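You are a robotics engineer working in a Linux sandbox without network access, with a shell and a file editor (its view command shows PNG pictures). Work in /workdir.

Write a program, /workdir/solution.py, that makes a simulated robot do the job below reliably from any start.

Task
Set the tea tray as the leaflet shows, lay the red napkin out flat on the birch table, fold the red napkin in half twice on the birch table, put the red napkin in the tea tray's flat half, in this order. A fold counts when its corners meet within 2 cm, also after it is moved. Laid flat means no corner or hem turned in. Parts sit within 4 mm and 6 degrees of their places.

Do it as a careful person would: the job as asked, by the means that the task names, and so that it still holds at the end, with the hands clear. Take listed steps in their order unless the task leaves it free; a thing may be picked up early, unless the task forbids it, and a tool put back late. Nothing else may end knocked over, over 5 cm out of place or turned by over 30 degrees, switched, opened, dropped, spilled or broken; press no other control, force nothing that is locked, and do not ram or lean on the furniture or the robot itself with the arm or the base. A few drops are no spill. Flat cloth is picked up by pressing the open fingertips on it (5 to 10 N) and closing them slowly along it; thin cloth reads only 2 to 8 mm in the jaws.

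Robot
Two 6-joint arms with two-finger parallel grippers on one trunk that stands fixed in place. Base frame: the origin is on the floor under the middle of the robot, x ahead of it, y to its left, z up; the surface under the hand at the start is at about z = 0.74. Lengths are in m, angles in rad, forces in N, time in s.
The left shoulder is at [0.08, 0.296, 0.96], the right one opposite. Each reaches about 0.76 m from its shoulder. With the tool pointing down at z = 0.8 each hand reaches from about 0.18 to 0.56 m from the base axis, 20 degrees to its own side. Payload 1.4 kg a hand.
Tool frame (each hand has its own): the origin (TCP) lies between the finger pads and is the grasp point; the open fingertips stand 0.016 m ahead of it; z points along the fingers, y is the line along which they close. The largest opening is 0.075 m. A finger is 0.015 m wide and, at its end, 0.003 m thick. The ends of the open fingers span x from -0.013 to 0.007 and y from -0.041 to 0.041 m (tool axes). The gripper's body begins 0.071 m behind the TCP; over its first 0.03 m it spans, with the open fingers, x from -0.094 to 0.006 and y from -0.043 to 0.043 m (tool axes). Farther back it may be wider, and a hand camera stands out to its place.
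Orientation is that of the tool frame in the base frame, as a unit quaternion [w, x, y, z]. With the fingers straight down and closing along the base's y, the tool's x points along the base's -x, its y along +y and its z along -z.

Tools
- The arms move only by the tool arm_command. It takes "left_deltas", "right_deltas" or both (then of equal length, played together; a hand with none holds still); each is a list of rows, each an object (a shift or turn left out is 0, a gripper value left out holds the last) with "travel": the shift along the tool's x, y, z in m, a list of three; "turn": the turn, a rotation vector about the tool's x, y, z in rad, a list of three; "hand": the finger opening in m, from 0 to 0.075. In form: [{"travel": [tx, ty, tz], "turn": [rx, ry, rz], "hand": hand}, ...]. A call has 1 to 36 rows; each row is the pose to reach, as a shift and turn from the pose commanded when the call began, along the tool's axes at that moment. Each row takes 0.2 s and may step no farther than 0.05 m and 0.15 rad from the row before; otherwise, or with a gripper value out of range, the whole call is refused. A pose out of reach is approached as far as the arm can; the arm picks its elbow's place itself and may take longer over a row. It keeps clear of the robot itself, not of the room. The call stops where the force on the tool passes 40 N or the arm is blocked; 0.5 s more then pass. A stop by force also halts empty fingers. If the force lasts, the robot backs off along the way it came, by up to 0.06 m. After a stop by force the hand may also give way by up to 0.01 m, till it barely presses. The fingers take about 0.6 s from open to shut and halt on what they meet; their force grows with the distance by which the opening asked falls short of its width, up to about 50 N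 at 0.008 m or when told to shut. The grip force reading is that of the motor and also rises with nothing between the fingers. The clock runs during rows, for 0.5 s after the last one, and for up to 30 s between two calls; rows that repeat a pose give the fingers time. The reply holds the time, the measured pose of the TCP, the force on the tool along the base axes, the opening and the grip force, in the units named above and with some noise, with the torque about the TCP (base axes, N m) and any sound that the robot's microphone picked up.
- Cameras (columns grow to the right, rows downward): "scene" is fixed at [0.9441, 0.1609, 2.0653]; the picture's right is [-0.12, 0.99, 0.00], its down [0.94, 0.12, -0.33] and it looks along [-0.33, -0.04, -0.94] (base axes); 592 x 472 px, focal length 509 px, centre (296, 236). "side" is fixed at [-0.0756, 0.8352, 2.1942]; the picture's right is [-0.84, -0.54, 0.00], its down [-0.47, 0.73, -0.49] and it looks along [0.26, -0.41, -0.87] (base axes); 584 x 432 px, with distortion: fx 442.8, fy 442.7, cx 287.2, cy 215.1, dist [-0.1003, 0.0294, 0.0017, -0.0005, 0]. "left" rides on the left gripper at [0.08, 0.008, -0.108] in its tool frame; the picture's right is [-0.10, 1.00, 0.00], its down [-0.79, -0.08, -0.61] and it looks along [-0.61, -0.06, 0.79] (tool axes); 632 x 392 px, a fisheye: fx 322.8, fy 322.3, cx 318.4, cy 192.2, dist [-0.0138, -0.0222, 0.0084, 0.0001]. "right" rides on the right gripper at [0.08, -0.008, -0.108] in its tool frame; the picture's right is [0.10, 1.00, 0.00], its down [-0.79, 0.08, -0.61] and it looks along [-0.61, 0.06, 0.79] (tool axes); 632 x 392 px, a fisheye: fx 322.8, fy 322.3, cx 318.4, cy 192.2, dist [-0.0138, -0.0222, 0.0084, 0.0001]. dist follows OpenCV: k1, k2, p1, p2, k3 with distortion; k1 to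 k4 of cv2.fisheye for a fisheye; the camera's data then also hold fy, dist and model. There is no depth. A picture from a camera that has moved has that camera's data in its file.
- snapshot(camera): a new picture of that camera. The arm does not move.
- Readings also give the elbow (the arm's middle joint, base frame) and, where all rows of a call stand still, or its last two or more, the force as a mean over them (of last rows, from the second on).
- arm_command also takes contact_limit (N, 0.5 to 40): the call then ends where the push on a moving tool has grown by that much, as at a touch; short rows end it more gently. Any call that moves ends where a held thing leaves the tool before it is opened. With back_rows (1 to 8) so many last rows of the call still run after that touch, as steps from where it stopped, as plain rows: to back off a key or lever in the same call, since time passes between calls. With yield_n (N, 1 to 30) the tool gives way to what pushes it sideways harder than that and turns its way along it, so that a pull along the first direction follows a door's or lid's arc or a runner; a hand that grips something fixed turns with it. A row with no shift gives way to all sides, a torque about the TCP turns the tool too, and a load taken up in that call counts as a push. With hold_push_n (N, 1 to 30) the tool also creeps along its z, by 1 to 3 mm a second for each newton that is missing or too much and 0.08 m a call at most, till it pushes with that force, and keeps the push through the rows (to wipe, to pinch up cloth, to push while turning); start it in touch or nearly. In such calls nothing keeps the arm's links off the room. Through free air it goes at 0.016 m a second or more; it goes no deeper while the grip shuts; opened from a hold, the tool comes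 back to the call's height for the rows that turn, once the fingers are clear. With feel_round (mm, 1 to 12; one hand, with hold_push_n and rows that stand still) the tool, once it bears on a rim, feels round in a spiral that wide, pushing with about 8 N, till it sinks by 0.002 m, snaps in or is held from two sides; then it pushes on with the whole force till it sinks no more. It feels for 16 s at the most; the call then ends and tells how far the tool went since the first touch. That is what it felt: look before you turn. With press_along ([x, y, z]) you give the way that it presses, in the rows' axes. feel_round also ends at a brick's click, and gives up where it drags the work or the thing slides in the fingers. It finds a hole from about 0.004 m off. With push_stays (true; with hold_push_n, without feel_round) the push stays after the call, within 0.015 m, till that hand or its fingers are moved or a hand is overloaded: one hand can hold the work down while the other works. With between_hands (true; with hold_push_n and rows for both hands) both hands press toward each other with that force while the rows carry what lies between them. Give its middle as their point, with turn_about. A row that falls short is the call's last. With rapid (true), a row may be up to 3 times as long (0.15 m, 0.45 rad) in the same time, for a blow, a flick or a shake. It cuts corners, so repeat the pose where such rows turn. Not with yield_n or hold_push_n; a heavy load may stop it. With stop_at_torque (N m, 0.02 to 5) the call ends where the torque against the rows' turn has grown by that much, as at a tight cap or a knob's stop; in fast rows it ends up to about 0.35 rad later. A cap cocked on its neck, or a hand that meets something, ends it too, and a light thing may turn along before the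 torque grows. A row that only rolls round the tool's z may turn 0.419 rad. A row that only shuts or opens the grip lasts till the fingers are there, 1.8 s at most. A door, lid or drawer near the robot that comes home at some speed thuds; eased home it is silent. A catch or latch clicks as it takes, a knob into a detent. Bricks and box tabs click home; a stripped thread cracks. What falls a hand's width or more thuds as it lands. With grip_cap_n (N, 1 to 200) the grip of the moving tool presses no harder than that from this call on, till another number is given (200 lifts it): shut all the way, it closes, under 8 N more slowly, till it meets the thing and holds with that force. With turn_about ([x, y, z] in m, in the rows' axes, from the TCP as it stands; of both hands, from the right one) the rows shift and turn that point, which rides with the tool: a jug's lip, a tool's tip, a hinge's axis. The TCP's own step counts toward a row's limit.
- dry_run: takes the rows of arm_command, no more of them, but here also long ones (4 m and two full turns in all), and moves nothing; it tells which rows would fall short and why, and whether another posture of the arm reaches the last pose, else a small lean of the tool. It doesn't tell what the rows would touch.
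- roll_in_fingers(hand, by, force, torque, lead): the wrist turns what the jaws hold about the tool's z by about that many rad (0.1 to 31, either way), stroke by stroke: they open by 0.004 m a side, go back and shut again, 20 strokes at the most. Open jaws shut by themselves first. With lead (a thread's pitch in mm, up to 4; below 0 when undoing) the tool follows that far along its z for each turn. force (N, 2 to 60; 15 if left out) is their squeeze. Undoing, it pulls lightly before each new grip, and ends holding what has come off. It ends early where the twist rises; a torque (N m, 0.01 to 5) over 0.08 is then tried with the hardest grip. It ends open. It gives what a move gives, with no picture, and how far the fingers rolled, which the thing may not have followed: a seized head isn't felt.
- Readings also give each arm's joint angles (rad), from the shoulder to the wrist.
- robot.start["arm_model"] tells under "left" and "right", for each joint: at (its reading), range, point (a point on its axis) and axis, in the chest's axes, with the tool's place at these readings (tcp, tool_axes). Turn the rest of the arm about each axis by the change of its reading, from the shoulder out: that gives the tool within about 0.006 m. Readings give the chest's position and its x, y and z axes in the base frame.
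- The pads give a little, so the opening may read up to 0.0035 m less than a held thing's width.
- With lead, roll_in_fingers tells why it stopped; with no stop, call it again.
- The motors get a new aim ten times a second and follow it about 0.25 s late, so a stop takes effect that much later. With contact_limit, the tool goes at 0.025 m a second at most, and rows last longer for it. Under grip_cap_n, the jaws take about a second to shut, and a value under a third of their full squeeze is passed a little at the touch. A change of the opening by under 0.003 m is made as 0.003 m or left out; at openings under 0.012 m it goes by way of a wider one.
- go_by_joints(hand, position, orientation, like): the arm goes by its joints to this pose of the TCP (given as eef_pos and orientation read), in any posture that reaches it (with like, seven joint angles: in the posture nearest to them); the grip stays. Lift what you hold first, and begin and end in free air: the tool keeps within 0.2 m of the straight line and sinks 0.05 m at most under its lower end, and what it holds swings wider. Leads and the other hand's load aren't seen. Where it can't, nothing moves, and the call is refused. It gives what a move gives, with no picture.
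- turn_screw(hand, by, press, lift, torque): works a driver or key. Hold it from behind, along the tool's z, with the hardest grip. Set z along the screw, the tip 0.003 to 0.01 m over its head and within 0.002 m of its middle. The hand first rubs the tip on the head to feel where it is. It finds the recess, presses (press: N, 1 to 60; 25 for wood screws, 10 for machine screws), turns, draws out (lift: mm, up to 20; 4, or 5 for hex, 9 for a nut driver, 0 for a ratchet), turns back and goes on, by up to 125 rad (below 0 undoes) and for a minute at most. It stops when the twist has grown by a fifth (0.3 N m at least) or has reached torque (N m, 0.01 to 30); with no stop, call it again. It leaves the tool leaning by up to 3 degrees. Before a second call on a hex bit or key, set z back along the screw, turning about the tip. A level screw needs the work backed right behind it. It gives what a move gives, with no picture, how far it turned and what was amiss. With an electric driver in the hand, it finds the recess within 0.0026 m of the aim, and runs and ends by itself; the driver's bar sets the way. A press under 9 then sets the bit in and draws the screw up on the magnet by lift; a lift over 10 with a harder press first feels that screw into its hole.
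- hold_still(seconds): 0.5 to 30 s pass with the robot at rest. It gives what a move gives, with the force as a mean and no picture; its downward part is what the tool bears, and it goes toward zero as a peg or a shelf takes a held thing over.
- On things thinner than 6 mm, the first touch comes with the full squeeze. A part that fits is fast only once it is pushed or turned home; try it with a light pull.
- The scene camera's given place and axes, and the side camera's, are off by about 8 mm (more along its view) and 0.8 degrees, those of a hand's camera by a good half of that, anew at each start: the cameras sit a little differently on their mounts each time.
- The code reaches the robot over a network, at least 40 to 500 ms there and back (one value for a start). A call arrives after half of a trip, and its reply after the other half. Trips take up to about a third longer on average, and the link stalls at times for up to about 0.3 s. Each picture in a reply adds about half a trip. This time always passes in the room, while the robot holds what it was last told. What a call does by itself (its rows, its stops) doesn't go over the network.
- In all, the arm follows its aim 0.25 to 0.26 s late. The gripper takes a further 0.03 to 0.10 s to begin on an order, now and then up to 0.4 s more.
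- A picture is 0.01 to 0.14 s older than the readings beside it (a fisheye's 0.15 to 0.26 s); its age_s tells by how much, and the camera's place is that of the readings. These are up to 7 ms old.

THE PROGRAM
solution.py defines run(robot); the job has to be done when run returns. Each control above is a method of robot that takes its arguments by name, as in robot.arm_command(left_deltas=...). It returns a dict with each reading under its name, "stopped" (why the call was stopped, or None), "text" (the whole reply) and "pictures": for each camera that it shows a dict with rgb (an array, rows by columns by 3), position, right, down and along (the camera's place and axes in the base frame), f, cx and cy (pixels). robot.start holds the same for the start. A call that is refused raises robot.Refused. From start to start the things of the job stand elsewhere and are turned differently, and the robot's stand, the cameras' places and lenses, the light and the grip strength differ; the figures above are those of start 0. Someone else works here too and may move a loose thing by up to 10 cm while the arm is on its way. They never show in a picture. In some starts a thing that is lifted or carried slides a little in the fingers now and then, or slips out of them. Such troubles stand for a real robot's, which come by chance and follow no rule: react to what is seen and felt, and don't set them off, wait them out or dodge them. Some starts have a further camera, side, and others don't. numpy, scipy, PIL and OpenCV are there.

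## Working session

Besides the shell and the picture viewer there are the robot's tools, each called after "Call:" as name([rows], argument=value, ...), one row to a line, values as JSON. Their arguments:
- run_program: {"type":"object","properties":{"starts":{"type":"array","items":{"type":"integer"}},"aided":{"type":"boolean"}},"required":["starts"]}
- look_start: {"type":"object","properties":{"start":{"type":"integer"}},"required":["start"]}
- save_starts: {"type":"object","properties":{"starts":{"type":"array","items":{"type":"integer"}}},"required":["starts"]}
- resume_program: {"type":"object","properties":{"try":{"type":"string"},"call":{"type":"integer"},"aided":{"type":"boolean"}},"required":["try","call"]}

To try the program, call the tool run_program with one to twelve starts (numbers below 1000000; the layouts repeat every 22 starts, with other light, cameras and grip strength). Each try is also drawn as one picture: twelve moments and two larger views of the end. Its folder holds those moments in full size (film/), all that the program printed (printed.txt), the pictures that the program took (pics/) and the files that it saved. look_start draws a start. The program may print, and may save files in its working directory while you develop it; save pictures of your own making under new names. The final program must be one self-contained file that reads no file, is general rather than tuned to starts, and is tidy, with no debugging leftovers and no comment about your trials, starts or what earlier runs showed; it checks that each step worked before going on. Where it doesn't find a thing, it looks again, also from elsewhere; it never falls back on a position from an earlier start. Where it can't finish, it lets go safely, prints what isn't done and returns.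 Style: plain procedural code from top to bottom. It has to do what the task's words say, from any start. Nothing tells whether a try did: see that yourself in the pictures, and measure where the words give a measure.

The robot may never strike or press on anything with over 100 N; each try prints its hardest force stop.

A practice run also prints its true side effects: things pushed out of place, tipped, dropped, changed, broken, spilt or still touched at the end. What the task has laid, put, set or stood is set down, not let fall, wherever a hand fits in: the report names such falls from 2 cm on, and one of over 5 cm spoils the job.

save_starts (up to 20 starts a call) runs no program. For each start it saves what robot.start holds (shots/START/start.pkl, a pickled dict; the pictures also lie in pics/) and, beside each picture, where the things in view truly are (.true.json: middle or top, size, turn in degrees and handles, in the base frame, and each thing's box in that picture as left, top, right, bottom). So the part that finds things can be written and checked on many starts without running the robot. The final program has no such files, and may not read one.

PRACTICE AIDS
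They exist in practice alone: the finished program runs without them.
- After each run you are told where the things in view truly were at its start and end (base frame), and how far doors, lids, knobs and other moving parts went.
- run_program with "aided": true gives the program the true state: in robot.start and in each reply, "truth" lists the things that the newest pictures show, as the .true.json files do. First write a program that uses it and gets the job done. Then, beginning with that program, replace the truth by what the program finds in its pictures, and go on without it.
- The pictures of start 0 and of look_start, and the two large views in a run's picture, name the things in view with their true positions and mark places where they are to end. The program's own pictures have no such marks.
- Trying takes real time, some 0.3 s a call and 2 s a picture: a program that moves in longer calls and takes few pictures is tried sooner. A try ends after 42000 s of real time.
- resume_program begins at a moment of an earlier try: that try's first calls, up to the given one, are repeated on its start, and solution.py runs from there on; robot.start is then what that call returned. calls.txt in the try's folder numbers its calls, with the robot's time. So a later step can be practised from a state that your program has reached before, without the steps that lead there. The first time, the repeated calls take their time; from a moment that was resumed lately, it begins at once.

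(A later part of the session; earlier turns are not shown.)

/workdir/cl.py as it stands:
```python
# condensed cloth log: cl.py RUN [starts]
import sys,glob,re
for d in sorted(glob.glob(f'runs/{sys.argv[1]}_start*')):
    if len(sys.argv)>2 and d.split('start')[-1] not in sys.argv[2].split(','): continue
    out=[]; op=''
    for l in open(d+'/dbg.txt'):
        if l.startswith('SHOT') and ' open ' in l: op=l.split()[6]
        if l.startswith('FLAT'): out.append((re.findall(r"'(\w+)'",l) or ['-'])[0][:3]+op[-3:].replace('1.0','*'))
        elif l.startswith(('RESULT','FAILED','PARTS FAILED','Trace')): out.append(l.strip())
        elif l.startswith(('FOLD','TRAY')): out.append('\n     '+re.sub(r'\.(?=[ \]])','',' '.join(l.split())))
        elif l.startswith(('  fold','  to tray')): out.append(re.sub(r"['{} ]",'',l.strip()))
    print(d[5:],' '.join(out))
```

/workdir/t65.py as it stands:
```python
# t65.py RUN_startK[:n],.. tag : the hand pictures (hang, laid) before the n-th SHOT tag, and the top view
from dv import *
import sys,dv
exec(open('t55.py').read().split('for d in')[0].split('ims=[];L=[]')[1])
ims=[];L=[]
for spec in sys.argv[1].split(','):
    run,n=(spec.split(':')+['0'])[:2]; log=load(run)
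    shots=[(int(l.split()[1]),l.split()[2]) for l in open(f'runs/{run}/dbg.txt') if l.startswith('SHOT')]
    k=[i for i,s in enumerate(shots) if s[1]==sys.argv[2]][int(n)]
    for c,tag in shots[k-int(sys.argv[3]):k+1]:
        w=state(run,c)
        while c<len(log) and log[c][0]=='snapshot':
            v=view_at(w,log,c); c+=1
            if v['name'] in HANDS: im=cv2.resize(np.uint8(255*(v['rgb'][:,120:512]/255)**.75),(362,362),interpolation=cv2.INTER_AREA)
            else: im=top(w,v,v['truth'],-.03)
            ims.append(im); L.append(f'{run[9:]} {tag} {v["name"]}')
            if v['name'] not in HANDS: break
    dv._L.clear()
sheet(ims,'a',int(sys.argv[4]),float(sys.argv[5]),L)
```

Call:
run_program(starts=[247,249,251,253,257,259,260,261,262,263,264,277], aided=true)

```text
start 247: the program ran to its end; ended at 1012 s after 660 calls; force stops 0; side effects: none; picture: runs/113_start247/film.png
truly, at the start (base frame, m): wooden tea tray middle [0.61, 0.28, 0.751], turned -90.0 degrees; tea cup middle [0.445, 0.522, 0.784], turned 81.0 degrees; mint tea tin middle [0.431, 0.219, 0.778], turned 89.0 degrees; sugar pot middle [0.395, 0.136, 0.77], turned -2.0 degrees; tea infuser middle [0.454, 0.409, 0.775], turned -5.0 degrees; cup lid middle [0.415, 0.32, 0.763], turned -90.0 degrees; sugar pot lid middle [0.399, 0.028, 0.753], turned -24.0 degrees; red napkin middle [0.483, -0.246, 0.756], its own corners [[0.554, -0.147, 0.747], [0.507, -0.269, 0.74], [0.499, -0.416, 0.741], [0.391, -0.176, 0.741]], 38% lying open; birch table top [0.73, 0.12, 0.74], turned -90.0 degrees; tea tray's flat half top [0.61, 0.204, 0.745], turned -90.0 degrees; drying board middle [0.415, 0.29, 0.744], turned -90.0 degrees
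truly, at the end (base frame, m): wooden tea tray middle [0.61, 0.28, 0.751], turned -90.0 degrees; tea cup middle [0.557, 0.384, 0.781], turned 61.0 degrees; mint tea tin middle [0.663, 0.42, 0.775], turned 112.0 degrees; sugar pot middle [0.662, 0.34, 0.767], turned 33.0 degrees; tea infuser middle [0.557, 0.383, 0.8], turned -11.0 degrees; cup lid middle [0.558, 0.383, 0.835], turned -84.0 degrees; sugar pot lid middle [0.663, 0.34, 0.791], turned 61.0 degrees; red napkin middle [0.628, 0.2, 0.75], its own corners [[0.559, 0.119, 0.746], [0.565, 0.123, 0.753], [0.559, 0.122, 0.747], [0.557, 0.122, 0.746]], 25% lying open; birch table top [0.73, 0.12, 0.74], turned -90.0 degrees; tea tray's flat half top [0.61, 0.204, 0.745], turned -90.0 degrees; moisture meter middle [0.35, -0.667, 0.91], turned 90.0 degrees; copper watering jug middle [0.138, -0.731, 0.962], turned -70.0 degrees; drying board middle [0.415, 0.29, 0.744], turned -90.0 degrees; soaking bowl middle [-0.07, -0.68, 0.928], turned 90.0 degrees; seed jar lid middle [0.01, -0.85, 0.984], turned 90.0 degrees; seed jar middle [0.01, -0.85, 0.944], turned 90.0 degrees

start 249: the program ran to its end; ended at 282 s after 161 calls; force stops 0; side effects: desk caddy on the floor; picture: runs/113_start249/film.png
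truly, at the start (base frame, m): wooden tea tray middle [0.664, 0.275, 0.751], turned -96.0 degrees; tea cup middle [0.444, 0.467, 0.784], turned -176.0 degrees; mint tea tin middle [0.41, 0.175, 0.775], turned -36.0 degrees; sugar pot middle [0.465, 0.104, 0.77], turned -90.0 degrees; tea infuser middle [0.406, 0.366, 0.771], turned 122.0 degrees; cup lid middle [0.468, 0.256, 0.763], turned -102.0 degrees; sugar pot lid middle [0.448, -0.021, 0.754], turned 94.0 degrees; red napkin middle [0.521, -0.326, 0.76], its own corners [[0.564, -0.22, 0.749], [0.545, -0.319, 0.741], [0.542, -0.467, 0.778], [0.465, -0.266, 0.741]], 32% lying open; birch table top [0.78, 0.07, 0.74], turned -90.0 degrees; tea tray's flat half top [0.656, 0.199, 0.745], turned -96.0 degrees; drying board middle [0.465, 0.24, 0.744], turned -90.0 degrees
truly, at the end (base frame, m): wooden tea tray middle [0.664, 0.275, 0.751], turned -96.0 degrees; tea cup middle [0.444, 0.467, 0.784], turned -176.0 degrees; mint tea tin middle [0.564, 0.032, 0.024], turned -74.0 degrees; sugar pot middle [0.482, 0.12, 0.77], turned -95.0 degrees; tea infuser middle [0.406, 0.366, 0.771], turned 122.0 degrees; cup lid middle [0.468, 0.256, 0.763], turned -102.0 degrees; sugar pot lid middle [0.448, -0.021, 0.754], turned 93.0 degrees; red napkin middle [0.521, -0.326, 0.76], its own corners [[0.564, -0.22, 0.749], [0.545, -0.319, 0.741], [0.542, -0.467, 0.778], [0.465, -0.266, 0.741]], 32% lying open; birch table top [0.78, 0.07, 0.74], turned -90.0 degrees; tea tray's flat half top [0.656, 0.199, 0.745], turned -96.0 degrees; moisture meter middle [0.4, -0.717, 0.91], turned 90.0 degrees; copper watering jug middle [0.188, -0.781, 0.962], turned -70.0 degrees; soaking bowl middle [-0.02, -0.73, 0.928],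 turned 90.0 degrees; drying board middle [0.465, 0.24, 0.744], turned -90.0 degrees

start 251: the program ran to its end; ended at 1177 s after 751 calls; force stops 0; side effects: none; picture: runs/113_start251/film.png
truly, at the start (base frame, m): wooden tea tray middle [0.502, 0.376, 0.751], turned -91.0 degrees; tea cup middle [0.284, 0.558, 0.784], turned 169.0 degrees; mint tea tin middle [0.285, 0.292, 0.778], turned 147.0 degrees; sugar pot middle [0.276, 0.215, 0.77], turned 24.0 degrees; tea infuser middle [0.315, 0.46, 0.775], turned -90.0 degrees; cup lid middle [0.266, 0.382, 0.761], turned -172.0 degrees; sugar pot lid middle [0.315, 0.127, 0.757], turned -90.0 degrees; red napkin middle [0.469, -0.253, 0.758], its own corners [[0.477, -0.165, 0.764], [0.503, -0.249, 0.741], [0.531, -0.391, 0.741], [0.34, -0.208, 0.741]], 36% lying open; birch table top [0.63, 0.17, 0.74], turned -90.0 degrees; tea tray's flat half top [0.501, 0.3, 0.745], turned -91.0 degrees; drying board middle [0.315, 0.34, 0.744], turned -90.0 degrees
truly, at the end (base frame, m): wooden tea tray middle [0.502, 0.376, 0.751], turned -91.0 degrees; tea cup middle [0.451, 0.48, 0.781], turned 130.0 degrees; mint tea tin middle [0.556, 0.515, 0.775], turned 111.0 degrees; sugar pot middle [0.554, 0.435, 0.767], turned 105.0 degrees; tea infuser middle [0.451, 0.48, 0.8], turned -98.0 degrees; cup lid middle [0.45, 0.48, 0.835], turned -139.0 degrees; sugar pot lid middle [0.554, 0.435, 0.791], turned -41.0 degrees; red napkin middle [0.5, 0.3, 0.749], its own corners [[0.423, 0.23, 0.746], [0.416, 0.244, 0.754], [0.415, 0.241, 0.746], [0.416, 0.239, 0.746]], 25% lying open; birch table top [0.63, 0.17, 0.74], turned -90.0 degrees; tea tray's flat half top [0.501, 0.3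, 0.745], turned -91.0 degrees; moisture meter middle [0.25, -0.617, 0.91], turned 90.0 degrees; copper watering jug middle [0.038, -0.681, 0.962], turned -70.0 degrees; drying board middle [0.315, 0.34, 0.744], turned -90.0 degrees; seedling tray middle [0.52, -0.66, 0.934], turned 90.0 degrees; soaking bowl middle [-0.17, -0.63, 0.928], turned 90.0 degrees

start 253: the program ran to its end; ended at 1023 s after 632 calls; force stops 0; side effects: none; picture: runs/113_start253/film.png
truly, at the start (base frame, m): wooden tea tray middle [0.612, 0.294, 0.751], turned -97.0 degrees; tea cup middle [0.397, 0.529, 0.784], turned -122.0 degrees; mint tea tin middle [0.415, 0.234, 0.778], turned -90.0 degrees; sugar pot middle [0.365, 0.141, 0.768], turned -121.0 degrees; tea infuser middle [0.385, 0.414, 0.775], turned -2.0 degrees; cup lid middle [0.425, 0.322, 0.763], turned 83.0 degrees; sugar pot lid middle [0.361, 0.062, 0.753], turned 37.0 degrees; red napkin middle [0.515, -0.267, 0.757], its own corners [[0.525, -0.187, 0.763], [0.565, -0.271, 0.741], [0.558, -0.402, 0.741], [0.401, -0.204, 0.741]], 37% lying open; birch table top [0.73, 0.12, 0.74], turned -90.0 degrees; tea tray's flat half top [0.603, 0.218, 0.745], turned -97.0 degrees; drying board middle [0.415, 0.29, 0.744], turned -90.0 degrees
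truly, at the end (base frame, m): wooden tea tray middle [0.613, 0.294, 0.751], turned -97.0 degrees; tea cup middle [0.575, 0.404, 0.781], turned -126.0 degrees; mint tea tin middle [0.683, 0.427, 0.775], turned -69.0 degrees; sugar pot middle [0.671, 0.349, 0.767], turned -75.0 degrees; tea infuser middle [0.575, 0.404, 0.8], turned -9.0 degrees; cup lid middle [0.575, 0.405, 0.835], turned 89.0 degrees; sugar pot lid middle [0.671, 0.35, 0.791], turned 80.0 degrees; red napkin middle [0.435, -0.139, 0.74], its own corners [[0.592, -0.067, 0.741], [0.387, -0.299, 0.747], [0.381, -0.302, 0.741], [0.594, -0.07, 0.741]], 51% lying open; birch table top [0.73, 0.12, 0.74], turned -90.0 degrees; tea tray's flat half top [0.603, 0.218, 0.745], turned -97.0 degrees; moisture meter middle [0.35, -0.667, 0.91], turned 90.0 degrees; copper watering jug middle [0.138, -0.731, 0.962], turned -70.0 degrees; soaking bowl middle [-0.07, -0.68, 0.928], turned 90.0 degrees; drying board middle [0.415, 0.29, 0.744], turned -90.0 degrees; seed jar lid middle [0.01, -0.85, 0.984], turned 90.0 degrees

start 257: the program ran to its end; ended at 910 s after 578 calls; force stops 0; side effects: none; picture: runs/113_start257/film.png
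truly, at the start (base frame, m): wooden tea tray middle [0.521, 0.302, 0.751], turned -89.0 degrees; tea cup middle [0.311, 0.53, 0.784], turned -168.0 degrees; mint tea tin middle [0.315, 0.234, 0.778], turned -90.0 degrees; sugar pot middle [0.315, 0.154, 0.77], turned -90.0 degrees; tea infuser middle [0.28, 0.407, 0.775], turned -37.0 degrees; cup lid middle [0.279, 0.306, 0.763], turned -10.0 degrees; sugar pot lid middle [0.315, 0.077, 0.757], turned -90.0 degrees; red napkin middle [0.459, -0.304, 0.758], its own corners [[0.457, -0.199, 0.761], [0.507, -0.289, 0.741], [0.547, -0.42, 0.741], [0.343, -0.276, 0.741]], 34% lying open; birch table top [0.63, 0.12, 0.74], turned -90.0 degrees; tea tray's flat half top [0.523, 0.226, 0.745], turned -89.0 degrees; drying board middle [0.315, 0.29, 0.744], turned -90.0 degrees
truly, at the end (base frame, m): wooden tea tray middle [0.521, 0.302, 0.751], turned -89.0 degrees; tea cup middle [0.466, 0.404, 0.781], turned 164.0 degrees; mint tea tin middle [0.571, 0.443, 0.775], turned -31.0 degrees; sugar pot middle [0.571, 0.365, 0.767], turned -39.0 degrees; tea infuser middle [0.465, 0.405, 0.8], turned -18.0 degrees; cup lid middle [0.464, 0.404, 0.835], turned -60.0 degrees; sugar pot lid middle [0.571, 0.365, 0.791], turned -43.0 degrees; red napkin middle [0.518, 0.238, 0.751], its own corners [[0.442, 0.164, 0.746], [0.447, 0.171, 0.749], [0.441, 0.171, 0.747], [0.439, 0.168, 0.746]], 24% lying open; birch table top [0.63, 0.12, 0.74], turned -90.0 degrees; tea tray's flat half top [0.523, 0.226, 0.745], turned -89.0 degrees; moisture meter middle [0.25, -0.667, 0.91], turned 90.0 degrees; copper watering jug middle [0.038, -0.731, 0.962], turned -70.0 degrees; drying board middle [0.315, 0.29, 0.744], turned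 -90.0 degrees; seedling tray middle [0.52, -0.71, 0.934], turned 90.0 degrees

start 259: the program ran to its end; ended at 970 s after 661 calls; force stops 0; side effects: none; picture: runs/113_start259/film.png
truly, at the start (base frame, m): wooden tea tray middle [0.512, 0.347, 0.751], turned -92.0 degrees; tea cup middle [0.369, 0.578, 0.781], turned 4.0 degrees; mint tea tin middle [0.348, 0.274, 0.778], turned 120.0 degrees; sugar pot middle [0.283, 0.195, 0.77], turned -26.0 degrees; tea infuser middle [0.308, 0.497, 0.775], turned -91.0 degrees; cup lid middle [0.315, 0.37, 0.763], turned -90.0 degrees; sugar pot lid middle [0.266, 0.117, 0.754], turned 129.0 degrees; red napkin middle [0.385, -0.264, 0.759], its own corners [[0.43, -0.159, 0.754], [0.407, -0.272, 0.741], [0.399, -0.417, 0.764], [0.332, -0.197, 0.741]], 30% lying open; birch table top [0.63, 0.17, 0.74], turned -90.0 degrees; tea tray's flat half top [0.51, 0.271, 0.745], turned -92.0 degrees; drying board middle [0.315, 0.34, 0.744], turned -90.0 degrees
truly, at the end (base frame, m): wooden tea tray middle [0.512, 0.347, 0.751], turned -92.0 degrees; tea cup middle [0.462, 0.452, 0.781], turned -19.0 degrees; mint tea tin middle [0.569, 0.486, 0.775], turned 146.0 degrees; sugar pot middle [0.565, 0.407, 0.767], turned 42.0 degrees; tea infuser middle [0.461, 0.451, 0.8], turned -109.0 degrees; cup lid middle [0.46, 0.451, 0.835], turned -84.0 degrees; sugar pot lid middle [0.566, 0.406, 0.791], turned -176.0 degrees; red napkin middle [0.506, 0.265, 0.748], its own corners [[0.431, 0.194, 0.746], [0.43, 0.197, 0.75], [0.427, 0.197, 0.747], [0.426, 0.197, 0.746]], 25% lying open; birch table top [0.63, 0.17, 0.74], turned -90.0 degrees; tea tray's flat half top [0.51, 0.271,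 0.745], turned -92.0 degrees; moisture meter middle [0.25, -0.617, 0.91], turned 90.0 degrees; copper watering jug middle [0.038, -0.681, 0.962], turned -70.0 degrees; drying board middle [0.315, 0.34, 0.744], turned -90.0 degrees; seedling tray middle [0.52, -0.66, 0.934], turned 90.0 degrees; soaking bowl middle [-0.17, -0.63, 0.928], turned 90.0 degrees

start 260: the program ran to its end; ended at 1076 s after 592 calls; force stops 0; side effects: none; picture: runs/113_start260/film.png
truly, at the start (base frame, m): wooden tea tray middle [0.51, 0.28, 0.751], turned -90.0 degrees; tea cup middle [0.28, 0.523, 0.784], turned -36.0 degrees; mint tea tin middle [0.287, 0.224, 0.778], turned 73.0 degrees; sugar pot middle [0.366, 0.229, 0.767], turned -149.0 degrees; tea infuser middle [0.277, 0.395, 0.775], turned -7.0 degrees; cup lid middle [0.315, 0.32, 0.763], turned -90.0 degrees; sugar pot lid middle [0.279, 0.072, 0.757], turned -150.0 degrees; red napkin middle [0.372, -0.265, 0.76], its own corners [[0.409, -0.164, 0.755], [0.388, -0.268, 0.741], [0.401, -0.412, 0.77], [0.314, -0.208, 0.741]], 30% lying open; birch table top [0.63, 0.12, 0.74], turned -90.0 degrees; tea tray's flat half top [0.51, 0.204, 0.745], turned -90.0 degrees; drying board middle [0.315, 0.29, 0.744], turned -90.0 degrees; tea tray leaflet middle [0.74, 0.143, 0.873], turned -92.0 degrees
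truly, at the end (base frame, m): wooden tea tray middle [0.51, 0.28, 0.751], turned -90.0 degrees; tea cup middle [0.457, 0.383, 0.781], turned -87.0 degrees; mint tea tin middle [0.561, 0.42, 0.775], turned 151.0 degrees; sugar pot middle [0.561, 0.342, 0.767], turned -131.0 degrees; tea infuser middle [0.458, 0.383, 0.8], turned -20.0 degrees; cup lid middle [0.457, 0.383, 0.835], turned -93.0 degrees; sugar pot lid middle [0.56, 0.341, 0.791], turned -84.0 degrees; red napkin middle [0.528, 0.196, 0.751], its own corners [[0.47, 0.107, 0.747], [0.479, 0.114, 0.756], [0.466, 0.116, 0.748], [0.462, 0.113, 0.747]], 23% lying open; birch table top [0.63, 0.12, 0.74], turned -90.0 degrees; tea tray's flat half top [0.51, 0.204, 0.745], turned -90.0 degrees; moisture meter middle [0.25, -0.667, 0.91], turned 90.0 degrees; copper watering jug middle [0.038, -0.731, 0.962], turned -70.0 degrees; drying board middle [0.315, 0.29, 0.744], turned -90.0 degrees; seedling tray middle [0.52, -0.71, 0.934], turned 90.0 degrees

start 261: the program ran to its end; ended at 1323 s after 795 calls; force stops 0; side effects: none; picture: runs/113_start261/film.png
truly, at the start (base frame, m): wooden tea tray middle [0.569, 0.386, 0.751], turned -89.0 degrees; tea cup middle [0.392, 0.622, 0.784], turned 116.0 degrees; mint tea tin middle [0.386, 0.323, 0.778], turned -13.0 degrees; sugar pot middle [0.308, 0.314, 0.766], turned -29.0 degrees; tea infuser middle [0.347, 0.53, 0.775], turned -67.0 degrees; cup lid middle [0.317, 0.448, 0.761], turned -91.0 degrees; sugar pot lid middle [0.403, 0.227, 0.757], turned -162.0 degrees; red napkin middle [0.453, -0.17, 0.757], its own corners [[0.474, -0.061, 0.75], [0.472, -0.166, 0.74], [0.53, -0.309, 0.767], [0.334, -0.137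, 0.741]], 35% lying open; birch table top [0.68, 0.22, 0.74], turned -90.0 degrees; tea tray's flat half top [0.571, 0.309, 0.745], turned -89.0 degrees; drying board middle [0.365, 0.39, 0.744], turned -90.0 degrees
truly, at the end (base frame, m): wooden tea tray middle [0.569, 0.386, 0.751], turned -89.0 degrees; tea cup middle [0.515, 0.488, 0.781], turned 94.0 degrees; mint tea tin middle [0.62, 0.527, 0.775], turned 6.0 degrees; sugar pot middle [0.62, 0.448, 0.767], turned -89.0 degrees; tea infuser middle [0.516, 0.488, 0.8], turned -83.0 degrees; cup lid middle [0.516, 0.489, 0.835], turned -140.0 degrees; sugar pot lid middle [0.62, 0.448, 0.791], turned -135.0 degrees; red napkin middle [0.384, -0.067, 0.741], its own corners [[0.529, 0.097, 0.741], [0.539, -0.216, 0.744], [0.296, -0.229, 0.741], [0.297, 0.079, 0.741]], 87% lying open; birch table top [0.68, 0.22, 0.74], turned -90.0 degrees; tea tray's flat half top [0.571, 0.309, 0.745], turned -89.0 degrees; moisture meter middle [0.3, -0.567, 0.91], turned 90.0 degrees; copper watering jug middle [0.088, -0.631, 0.962], turned -70.0 degrees; drying board middle [0.365, 0.39, 0.744], turned -90.0 degrees; seedling tray middle [0.57, -0.61, 0.934], turned 90.0 degrees; soaking bowl middle [-0.12, -0.58, 0.928], turned 90.0 degrees; seed jar lid middle [-0.04, -0.75, 0.984], turned 90.0 degrees

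start 262: the program ran to its end; ended at 976 s after 595 calls; force stops 0; side effects: none; picture: runs/113_start262/film.png
truly, at the start (base frame, m): wooden tea tray middle [0.568, 0.291, 0.751], turned -92.0 degrees; tea cup middle [0.363, 0.521, 0.784], turned 32.0 degrees; mint tea tin middle [0.365, 0.234, 0.778], turned -90.0 degrees; sugar pot middle [0.336, 0.152, 0.77], turned -163.0 degrees; tea infuser middle [0.399, 0.413, 0.775], turned 170.0 degrees; cup lid middle [0.344, 0.319, 0.763], turned -148.0 degrees; sugar pot lid middle [0.365, 0.077, 0.757], turned -90.0 degrees; red napkin middle [0.426, -0.322, 0.758], its own corners [[0.483, -0.221, 0.753], [0.465, -0.342, 0.741], [0.438, -0.483, 0.743], [0.309, -0.253, 0.741]], 35% lying open; birch table top [0.68, 0.12, 0.74], turned -90.0 degrees; tea tray's flat half top [0.565, 0.215, 0.745], turned -92.0 degrees; drying board middle [0.365, 0.29, 0.744], turned -90.0 degrees
truly, at the end (base frame, m): wooden tea tray middle [0.568, 0.291, 0.751], turned -92.0 degrees; tea cup middle [0.52, 0.396, 0.781], turned 7.0 degrees; mint tea tin middle [0.626, 0.429, 0.775], turned -64.0 degrees; sugar pot middle [0.622, 0.35, 0.767], turned -113.0 degrees; tea infuser middle [0.52, 0.396, 0.8], turned 163.0 degrees; cup lid middle [0.519, 0.396, 0.835], turned -140.0 degrees; sugar pot lid middle [0.622, 0.35, 0.791], turned -48.0 degrees; red napkin middle [0.576, 0.2, 0.749], its own corners [[0.513, 0.115, 0.746], [0.519, 0.12, 0.749], [0.514, 0.115, 0.748], [0.51, 0.117, 0.746]], 24% lying open; birch table top [0.68, 0.12, 0.74], turned -90.0 degrees; tea tray's flat half top [0.565, 0.215, 0.745], turned -92.0 degrees; moisture meter middle [0.3, -0.667, 0.91], turned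 90.0 degrees; copper watering jug middle [0.088, -0.731, 0.962], turned -70.0 degrees; drying board middle [0.365, 0.29, 0.744], turned -90.0 degrees; soaking bowl middle [-0.12, -0.68, 0.928], turned 90.0 degrees; seedling tray middle [0.57, -0.71, 0.934], turned 90.0 degrees

start 263: the program ran to its end; ended at 1326 s after 701 calls; force stops 0; side effects: none; picture: runs/113_start263/film.png
truly, at the start (base frame, m): wooden tea tray middle [0.569, 0.346, 0.751], turned -89.0 degrees; tea cup middle [0.331, 0.563, 0.784], turned 162.0 degrees; mint tea tin middle [0.391, 0.368, 0.778], turned 86.0 degrees; sugar pot middle [0.419, 0.198, 0.767], turned 100.0 degrees; tea infuser middle [0.339, 0.469, 0.775], turned 103.0 degrees; cup lid middle [0.311, 0.385, 0.76], turned -81.0 degrees; sugar pot lid middle [0.34, 0.218, 0.757], turned 116.0 degrees; red napkin middle [0.498, -0.238, 0.756], its own corners [[0.586, -0.15, 0.751], [0.523, -0.231, 0.741], [0.501, -0.391, 0.741], [0.418, -0.155, 0.741]], 36% lying open; birch table top [0.68, 0.17, 0.74], turned -90.0 degrees; tea tray's flat half top [0.57, 0.27, 0.745], turned -89.0 degrees; drying board middle [0.365, 0.34, 0.744], turned -90.0 degrees
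truly, at the end (base frame, m): wooden tea tray middle [0.569, 0.346, 0.751], turned -89.0 degrees; tea cup middle [0.514, 0.45, 0.781], turned 136.0 degrees; mint tea tin middle [0.62, 0.487, 0.775], turned 94.0 degrees; sugar pot middle [0.621, 0.409, 0.767], turned 129.0 degrees; tea infuser middle [0.514, 0.449, 0.8], turned 91.0 degrees; cup lid middle [0.513, 0.449, 0.835], turned -127.0 degrees; sugar pot lid middle [0.621, 0.409, 0.791], turned 157.0 degrees; red napkin middle [0.358, -0.033, 0.755], its own corners [[0.358, -0.026, 0.741], [0.319, -0.14, 0.741], [0.256, -0.074, 0.722], [0.301, -0.03, 0.748]], 25% lying open; birch table top [0.68, 0.17, 0.74], turned -90.0 degrees; tea tray's flat half top [0.57, 0.27, 0.745], turned -89.0 degrees; moisture meter middle [0.3, -0.617, 0.91], turned 90.0 degrees; copper watering jug middle [0.088, -0.681, 0.962], turned -70.0 degrees; drying board middle [0.365, 0.34, 0.744], turned -90.0 degrees; soaking bowl middle [-0.12, -0.63, 0.928], turned 90.0 degrees; seedling tray middle [0.57, -0.66, 0.934], turned 90.0 degrees; seed jar lid middle [-0.04, -0.8, 0.984], turned 90.0 degrees

start 264: the program ran to its end; ended at 1540 s after 764 calls; force stops 0; side effects: none; picture: runs/113_start264/film.png
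truly, at the start (base frame, m): wooden tea tray middle [0.516, 0.351, 0.751], turned -86.0 degrees; tea cup middle [0.338, 0.543, 0.784], turned 59.0 degrees; mint tea tin middle [0.294, 0.283, 0.778], turned -112.0 degrees; sugar pot middle [0.341, 0.213, 0.77], turned 107.0 degrees; tea infuser middle [0.315, 0.46, 0.775], turned -90.0 degrees; cup lid middle [0.315, 0.37, 0.763], turned -90.0 degrees; sugar pot lid middle [0.285, 0.121, 0.757], turned -139.0 degrees; red napkin middle [0.42, -0.223, 0.756], its own corners [[0.445, -0.117, 0.765], [0.452, -0.228, 0.741], [0.47, -0.364, 0.75], [0.321, -0.165, 0.741]], 35% lying open; birch table top [0.63, 0.17, 0.74], turned -90.0 degrees; tea tray's flat half top [0.522, 0.274, 0.745], turned -86.0 degrees; drying board middle [0.315, 0.34, 0.744], turned -90.0 degrees
truly, at the end (base frame, m): wooden tea tray middle [0.516, 0.351, 0.751], turned -86.0 degrees; tea cup middle [0.456, 0.45, 0.781], turned 38.0 degrees; mint tea tin middle [0.559, 0.494, 0.775], turned -147.0 degrees; sugar pot middle [0.564, 0.415, 0.767], turned 137.0 degrees; tea infuser middle [0.456, 0.45, 0.8], turned -102.0 degrees; cup lid middle [0.456, 0.449, 0.835], turned -84.0 degrees; sugar pot lid middle [0.564, 0.415, 0.791], turned -60.0 degrees; red napkin middle [0.285, -0.042, 0.747], its own corners [[0.208, -0.09, 0.722], [0.195, -0.061, 0.732], [0.192, -0.053, 0.716], [0.196, -0.076, 0.71]], 25% lying open; birch table top [0.63, 0.17, 0.74], turned -90.0 degrees; tea tray's flat half top [0.522, 0.274, 0.745], turned -86.0 degrees; moisture meter middle [0.25, -0.617, 0.91], turned 90.0 degrees; copper watering jug middle [0.038, -0.681, 0.962], turned -70.0 degrees; drying board middle [0.315, 0.34, 0.744], turned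 -90.0 degrees; seedling tray middle [0.52, -0.66, 0.934], turned 90.0 degrees; soaking bowl middle [-0.17, -0.63, 0.928], turned 90.0 degrees

start 277: the program ran to its end; ended at 949 s after 605 calls; force stops 0; side effects: none; picture: runs/113_start277/film.png
truly, at the start (base frame, m): wooden tea tray middle [0.569, 0.284, 0.751], turned -89.0 degrees; tea cup middle [0.348, 0.529, 0.784], turned -12.0 degrees; mint tea tin middle [0.327, 0.224, 0.778], turned -50.0 degrees; sugar pot middle [0.365, 0.154, 0.77], turned -90.0 degrees; tea infuser middle [0.397, 0.416, 0.775], turned -113.0 degrees; cup lid middle [0.375, 0.31, 0.763], turned 5.0 degrees; sugar pot lid middle [0.365, 0.077, 0.757], turned -90.0 degrees; red napkin middle [0.477, -0.283, 0.757], its own corners [[0.556, -0.195, 0.752], [0.523, -0.302, 0.741], [0.476, -0.438, 0.761], [0.38, -0.205, 0.741]], 37% lying open; birch table top [0.68, 0.12, 0.74], turned -90.0 degrees; tea tray's flat half top [0.569, 0.208, 0.745], turned -89.0 degrees; drying board middle [0.365, 0.29, 0.744], turned -90.0 degrees
truly, at the end (base frame, m): wooden tea tray middle [0.569, 0.284, 0.751], turned -89.0 degrees; tea cup middle [0.515, 0.387, 0.781], turned -41.0 degrees; mint tea tin middle [0.62, 0.424, 0.775], turned 9.0 degrees; sugar pot middle [0.619, 0.345, 0.767], turned -59.0 degrees; tea infuser middle [0.515, 0.388, 0.8], turned -122.0 degrees; cup lid middle [0.515, 0.387, 0.835], turned 14.0 degrees; sugar pot lid middle [0.619, 0.345, 0.791], turned -49.0 degrees; red napkin middle [0.593, 0.211, 0.755], its own corners [[0.534, 0.127, 0.746], [0.533, 0.14, 0.756], [0.526, 0.138, 0.747], [0.521, 0.141, 0.746]], 21% lying open; birch table top [0.68, 0.12, 0.74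], turned -90.0 degrees; tea tray's flat half top [0.569, 0.208, 0.745], turned -89.0 degrees; moisture meter middle [0.3, -0.667, 0.91], turned 90.0 degrees; copper watering jug middle [0.088, -0.731, 0.962], turned -70.0 degrees; drying board middle [0.365, 0.29, 0.744], turned -90.0 degrees; soaking bowl middle [-0.12, -0.68, 0.928], turned 90.0 degrees; seedling tray middle [0.57, -0.71, 0.934], turned 90.0 degrees
```

```bash
cd /workdir; python3 cl.py 113 | cut -c1-190; grep -E "^(Stopped|Not done|  tray )" runs/113_*/dbg.txt | cut -c10-200
```

```text
113_start247 -.38 spr.54 com0.6 lay.78 com.76 lay.71 dip.82 pus.86 dip.99 dra.99 fold2.4l:[(-84,30),(-132,39)],r:[(-264,0),(30,35)] 
     FOLD1 10:311 20:317 21:8 30:6 31:309 32:316 [156 315 152 317] 4 0.507 fold0.64l:[(-58,40),(-90,49)],r:[(-238,30),(90,22)] 
     FOLD2 10:10 20:4 21:8 30:3 31:9 32:1 [159 156 151 159] 5 0.253 totray0.22l:[(-137,10),(-118,31)] 
     TRAY 10:10 20:3 21:8 30:3 31:10 32:2 [165 174 144 141] 12 0.251
113_start249 Traceback (most recent call last):
113_start251 -.36 spr.73 com.82 lay.79 dip.91 pus.86 dip* dra* fold2.27l:[(-88,10),(-150,36)],r:[(-268,20),(-5,31)] 
     FOLD1 10:309 20:312 21:8 30:2 31:309 32:312 [144 315 157 312] 8 0.493 fold0.39l:[(-60,40),(-90,48)],r:[(-240,30),(90,36)] 
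     FOLD2 10:21 20:11 21:12 30:13 31:11 32:2 [150 147 153 160] 5 0.241 totray0.36l:[(40,10),(45,33)] 
     TRAY 10:17 20:13 21:8 30:11 31:9 32:2 [165 154 139 169] 9 0.252
113_start253 -.37 spr.62 com.61 lay.77 dip0.9 pus.85 dip.99 dra* fold2.04l:[(-88,40),(-135,45)],r:[(-268,20),(27,38)] 
     FOLD1 10:309 20:315 21:9 30:3 31:308 32:314 [150 314 156 319] 31 0.484 Traceback (most recent call last):
113_start257 -.34 spr.68 com.83 lay.79 com* dra* fold1.8l:[(-85,10),(-132,39)],r:[(-265,20),(-5,31)] 
     FOLD1 10:311 20:316 21:8 30:6 31:308 32:313 [150 315 154 310] 7 0.494 fold0.76l:[(-58,40),(-73,42)],r:[(-238,40),(90,41)] 
     FOLD2 10:16 20:7 21:10 30:7 31:10 32:1 [149 148 150 157] 7 0.237 totray0.29l:[(37,10),(46,42)] 
     TRAY 10:9 20:7 21:6 30:5 31:9 32:3 [169 168 139 138] 11 0.243
113_start259 -0.3 spr.61 com.86 dra.87 lay.86 dip.99 fold2.33l:[(-78,10),(-150,36)],r:[(-258,20),(12,35)] 
     FOLD1 10:310 20:313 21:5 30:1 31:310 32:314 [152 311 155 315] 2 0.5 fold0.42l:[(-60,40),(-90,48)],r:[(-240,30),(90,36)] 
     FOLD2 10:6 20:5 21:4 30:7 31:6 32:3 [154 148 149 160] 4 0.242 totray0.29l:[(39,10),(43,42)] 
     TRAY 10:5 20:5 21:4 30:5 31:5 32:1 [166 156 146 163] 5 0.256
113_start260 -0.3 spr.35 com.57 dra0.7 lay.83 dip.98 fold1.78l:[(-84,20),(-158,54)],r:[(-264,20),(12,38)] 
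     FOLD1 10:309 20:316 21:12 30:15 31:303 32:310 [151 312 155 315] 5 0.5 fold0.3l:[(-60,40),(-73,42)],r:[(-60,30),(-90,36)] 
     FOLD2 10:15 20:8 21:12 30:15 31:14 32:6 [157 151 154 158] 5 0.249 totray0.33l:[(-141,10),(-120,30)] 
     TRAY 10:14 20:9 21:15 30:9 31:19 32:5 [171 176 132 130] 14 0.235
113_start261 -.35 spr.43 com.61 dra.69 dra0.7 lay.83 dip.86 pus.87 dip.86 pus.89 dip.67 dra.93 dra.93 lay.82 dip0.8 pus.82 dip.82 pus.83 dip.64 dra.82 lay.64 dip.81 pus.82 dip.88 Traceback (
113_start262 -.35 spr0.6 com.84 dra.84 mis.83 com.85 pus.83 dip* fold2.36l:[(-85,20),(-135,40)],r:[(-265,20),(27,38)] 
     FOLD1 10:304 20:309 21:5 30:3 31:307 32:311 [152 312 155 317] 6 0.504 fold0.46l:[(-43,40),(-90,49)],r:[(-43,30),(-90,22)] 
     FOLD2 10:10 20:6 21:14 30:5 31:8 32:6 [157 152 161 167] 8 0.262 totray0.31l:[(-139,10),(-122,30)] 
     TRAY 10:8 20:2 21:7 30:3 31:9 32:4 [166 164 145 141] 7 0.246
113_start263 -.36 spr.71 com.92 lay.78 dip.88 pus.87 dip.75 dra.99 dra.96 pus.85 dip.65 dra.99 dra.99 fold2.75l:[(-82,0),(-132,34)],r:[(-262,10),(48,34)] 
     FOLD1 10:306 20:314 21:8 30:5 31:303 32:312 [155 313 152 315] 4 0.502 fold0.72l:[(-57,40),(-90,49)],r:[(-237,30),(90,22)] 
     FOLD2 10:120 20:114 21:93 30:57 31:111 32:68 [156 136 152 206] 41 0.231 Traceback (most recent call last):
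113_start264 -.35 spr.61 com.81 lay.78 dip.91 pus.85 dip.81 dra* dra.95 pus.84 dip.98 dra.94 lay0.8 dip.82 pus.69 dip.99 dra* dra.99 fold2.25l:[(-81,10),(-150,36)],r:[(-261,20),(-5,31)] 
     FOLD1 10:308 20:315 21:10 30:3 31:310 32:317 [145 314 157 313] 8 0.493 fold0.58l:[(-61,40),(-90,48)],r:[(-241,30),(90,41)] 
     FOLD2 10:33 20:40 21:18 30:22 31:26 32:24 [129 183 168 126] 16 0.224 Traceback (most recent call last):
113_start277 -.37 spr.67 com.87 lay.85 dip.86 pus.72 dip.99 dra* fold2.2l:[(-90,20),(-117,44)],r:[(-270,20),(27,38)] 
     FOLD1 10:308 20:314 21:10 30:4 31:306 32:312 [150 312 154 315] 13 0.496 fold0.44l:[(-43,40),(-73,47)],r:[(-43,30),(-90,36)] 
     FOLD2 10:12 20:10 21:12 30:8 31:13 32:4 [158 146 143 156] 5 0.234 totray0.33l:[(-142,10),(-119,16)] 
     TRAY 10:16 20:13 21:11 30:19 31:15 32:5 [176 179 148 112] 17 0.227
start247/dbg.txt:  tray [-0.0005 -0.0005  0.0032] 0.8395522388059702
start249/dbg.txt:Stopped: the mint tea tin could not be set in its place. Not done: set the tea tray, lay the napkin flat, fold it in half, fold it in half again, put it in the tray.
start251/dbg.txt:  tray [-0.0013  0.0009  0.0005] 0.8432835820895522
start253/dbg.txt:Stopped: bad first fold. Not done: fold it in half, fold it in half again, put it in the tray.
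start257/dbg.txt:  tray [-0.0004 -0.0011  0.0012] 0.8134328358208955
start259/dbg.txt:  tray [-0.0009  0.0004  0.0032] 0.8059701492537313
start260/dbg.txt:  tray [-0.0185 -0.0071  0.1199] 0.3358208955223881
start261/dbg.txt:Stopped: the napkin could not be laid flat. Not done: lay the napkin flat, fold it in half, fold it in half again, put it in the tray.
start262/dbg.txt:  tray [-0.0008  0.0014  0.0026] 0.8171641791044776
start263/dbg.txt:Stopped: bad second fold. Not done: fold it in half again, put it in the tray.
start264/dbg.txt:Stopped: bad second fold. Not done: fold it in half again, put it in the tray.
start277/dbg.txt:  tray [-0.0001  0.0005  0.0017] 0.8283582089552238
```

```bash
cd /workdir && sed -n '/^== mint/,$p' runs/113_start249/dbg.txt | grep -v "^  look\|sunk" | cut -c1-230 | head -50
```

```text
== mint tea tin 57.9
  plan mint tea tin [0.91 1.  ] [ 50. -64.]
    loose [0.4183 0.174  0.7739] 16.3 0.56 ([0.41, 0.175, 0.775], 15)
  plan mint tea tin [0.78 1.  ] [ 50. -64.]
    loose [0.419  0.1741 0.7734] 16.7 0.66 ([0.41, 0.175, 0.775], 15)
    loose [0.4206 0.1758 0.7727] 17.3 0.43 ([0.41, 0.175, 0.775], 15)
  gripped 0.047 ([0.41, 0.175, 0.775], 15)
    held [22.6  0.3 26.2] [-45.    0.1] [0.35 0.32 0.7 ]
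  aside 1.15 [0.463 0.102 0.748]
    held [26.4 -0.3 17.2] [-51.9   0. ] [0.22 0.29 0.64]
  !! 61 114.5 stopped in row 7 (left hand): th (contact)
== mint tea tin 120.3
  plan mint tea tin [0.96 1.  ] [ 50. -26.]
== mint tea tin 125.1
  plan mint tea tin [1.   0.99] [ 50. -26.]
  !! 93 167.3 ['heard: thud']
  !! 94 168.4 ['heard: thud']
== mint tea tin 168.4
== mint tea tin 194.5
== mint tea tin 230.2
Traceback (most recent call last):
  File "solution.py", line 2475, in run
    set_tray(w, calibrate(w))
    ~~~~~~~~^^^^^^^^^^^^^^^^^
  File "solution.py", line 1388, in set_tray
    raise RuntimeError("the " + name + " could not be set in its place")
RuntimeError: the mint tea tin could not be set in its place
Stopped: the mint tea tin could not be set in its place. Not done: set the tea tray, lay the napkin flat, fold it in half, fold it in half again, put it in the tray.
```

```bash
cd /workdir && python3 t65.py 113_start253 fold1 2 5 1 && cp v/a.png v/b.png; python3 t65.py 113_start263,113_start264 fold2 4 7 .75; for s in 253; do grep -B24 "^FOLD1" runs/113_start$s/dbg.txt | sed 's/array//g; s/  */ /g' | cut -c1-200; done;  for s in 263 264; do echo; grep -A22 "^FOLD1" runs/113_start$s/dbg.txt | grep -v "look\|CHECK" | sed 's/array//g; s/  */ /g' | cut -c1-200; done
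```

```text
SHOT 570 flat t 914 open 0.99 top 8 sides [306, 304, 307, 313] diag [437, 433] z [1, 5, -13, -11] w [750, 750]
CHECKPOINT flat6 call 570 t 913.8
FLAT ['dip'] 0.978 [312. 303. 306. 306.] [1. 4. 6. 5.] 4 far flat True
 slide 0.58 {'r': [(-1, 20), (0, 20)]} {'r': [[0.22, -0.28], [0.22, -0.28], [0.27, -0.27]]}
 look 574 [ 0.93 77. 0.48 16. ] [ 0.5 -0.9 -1.4 -2. -0.7 -5. 0.2 -0.1 0.7 0. 0. ]
 cloth shift right [-0. -0.] 0.99
SHOT 585 flat t 941 open 1.0 top 8 sides [309, 307, 307, 315] diag [441, 435] z [1, 5, 1, 1] w [750, 750]
CHECKPOINT flat7 call 585 t 941.0
FLAT ['draw'] 1.006 [310. 311. 309. 315.] [3. 6. 6. 6.] 5 far flat True
 fold 2.04 {'l': [(-88, 40), (-135, 45)], 'r': [(-268, 20), (27, 38)]}
 fresh red 0.04
 look 590 [ 0. 0. 0.61 147. ] [4.1 1.3 4.4 1.5 2.8 3.9 0. 0. 0. 0. 0. ]
 cloth shift left [-0. -2.] 0.92
 look 591 [ 0. 0. 0.66 72. ] [ 0.6 4.8 1.5 -3.7 6.8 4.2 0. 0. 0. 0. 0. ]
 cloth shift right [2. 2.] 0.99
 above {'l': ([ 1.1, -0.3, 10.9]), 'r': ([ 0.3, -0.5, 9.6])}
 press {'l': (([-1.5, 1.4, -1.2]), 6.0, -0.5), 'r': (([-0.6, -0.4, -0.6]), 6.8, 0.4)}
 press {'l': (([-0.8, -0.7, -2.6]), 10.5, -0.3), 'r': (([-0.7, -1. , -1.6]), 9.3, 0.2)}
 press {'l': (([-0.7, -0.4, -2.8]), 11.0, -0.3), 'r': (([-0.6, -0.5, -1.6]), 9.3, 0.3)}
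 pinch {'l': (0.002, ([ 2.8, -4.8, -0.9])), 'r': (0.002, ([-0.5, -1.7, -1.2]))}
 taut 2 [311. 292. 272.]
SHOT 616 hang t 993 open 0.13 top 196 sides [306, 24, 312, 23] diag [319, 300] z [77, 47, 37, 55] w [20, 20]
SHOT 619 laid t 999 open 0.47 top 18 sides [311, 9, 315, 4] diag [316, 309] z [1, 7, 1, 1] w [20, 20]
SHOT 630 fold1 t 1020 open 0.51 top 7 sides [310, 9, 315, 4] diag [316, 309] z [1, 7, 1, 1] w [750, 746]
FOLD1 10:309 20:315 21:9 30:3 31:308 32:314 [150. 314. 156. 319.] 31 0.484

FOLD1 10:306 20:314 21:8 30:5 31:303 32:312 [155. 313. 152. 315.] 4 0.502
 fold 0.72 {'l': [(-57, 40), (-90, 49)], 'r': [(-237, 30), (90, 22)]}
 fresh red 0.0
 cloth shift left [ 2. -0.] 0.96
 cloth shift right [-0. 2.] 0.99
 !! 662 1249.6 ['right hand out of reach, approached as far as the arm can: row 5 (row 5: joint 4 at its end (1 is at the shoulder); short by 0.008 m and 0.0 rad)']
 above {'l': ([-0.9, 1.3, 10.1])}
 press {'l': (([-0.8, -0.9, -1.2]), 6.9, 0.1)}
 press {'l': (([ 1.1, -1.2, -2.5]), 11.3, 0.1)}
 press {'l': (([ 0.9, -1.6, -2.3]), 11.1, 0.1)}
 pinch {'l': (0.0021, ([ 2.9, -2.7, -0.8]))}
SHOT 676 ridge t 1275 open 0.42 top 80 sides [290, 8, 296, 5] diag [298, 289] z [1, 1, 1, 1] w [21, 447]
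SHOT 685 took t 1294 open 0.36 top 82 sides [247, 19, 258, 9] diag [265, 240] z [1, 1, 1, 1] w [21, 18]
SHOT 687 hang t 1300 open 0.14 top 196 sides [119, 70, 62, 17] diag [78, 107] z [3, 46, -1, 5] w [21, 18]
SHOT 690 laid t 1306 open 0.22 top 41 sides [112, 91, 64, 58] diag [111, 105] z [1, 1, -13, 12] w [21, 18]
SHOT 699 fold2 t 1322 open 0.25 top 42 sides [120, 93, 68, 58] diag [114, 112] z [1, 1, -18, 8] w [747, 750]
FOLD2 10:120 20:114 21:93 30:57 31:111 32:68 [156. 136. 152. 206.] 41 0.231
Traceback (most recent call last):
 File "solution.py", line 2476, in run

FOLD1 10:308 20:315 21:10 30:3 31:310 32:317 [145. 314. 157. 313.] 8 0.493
 fold 0.58 {'l': [(-61, 40), (-90, 48)], 'r': [(-241, 30), (90, 41)]}
 fresh red 0.04
 cloth shift left [ 2. -0.] 0.97
 cloth shift right [-2. -0.] 0.98
 above {'l': ([-0.8, -0.1, 10.2])}
 press {'l': (([ 1.8, -2.4, -0.4]), 10.0, 0.2)}
 press {'l': (([ 2.4, -2.4, -0.6]), 9.8, 0.2)}
 press {'l': (([ 2.7, -1.7, 0.2]), 6.1, 0.3)}
 pinch {'l': (0.0018, ([ 2.3, -2. , -1.7]))}
SHOT 738 ridge t 1491 open 0.44 top 70 sides [304, 10, 312, 2] diag [311, 306] z [2, 9, 1, 1] w [18, 448]
SHOT 748 took t 1506 open 0.44 top 73 sides [304, 11, 312, 2] diag [311, 306] z [2, 9, 1, 1] w [18, 0]
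SHOT 750 hang t 1513 open 0.14 top 186 sides [100, 38, 67, 1] diag [66, 101] z [2, -7, -18, 1] w [18, 0]
SHOT 753 laid t 1519 open 0.24 top 39 sides [32, 19, 24, 21] diag [41, 27] z [-17, -5, -21, -28] w [18, 0]
SHOT 762 fold2 t 1535 open 0.25 top 37 sides [33, 18, 24, 22] diag [41, 27] z [-18, -8, -24, -30] w [750, 750]
FOLD2 10:33 20:40 21:18 30:22 31:26 32:24 [129. 183. 168. 126.] 16 0.224
Traceback (most recent call last):
 File "solution.py", line 2476, in run
 fold_twice(w)
```

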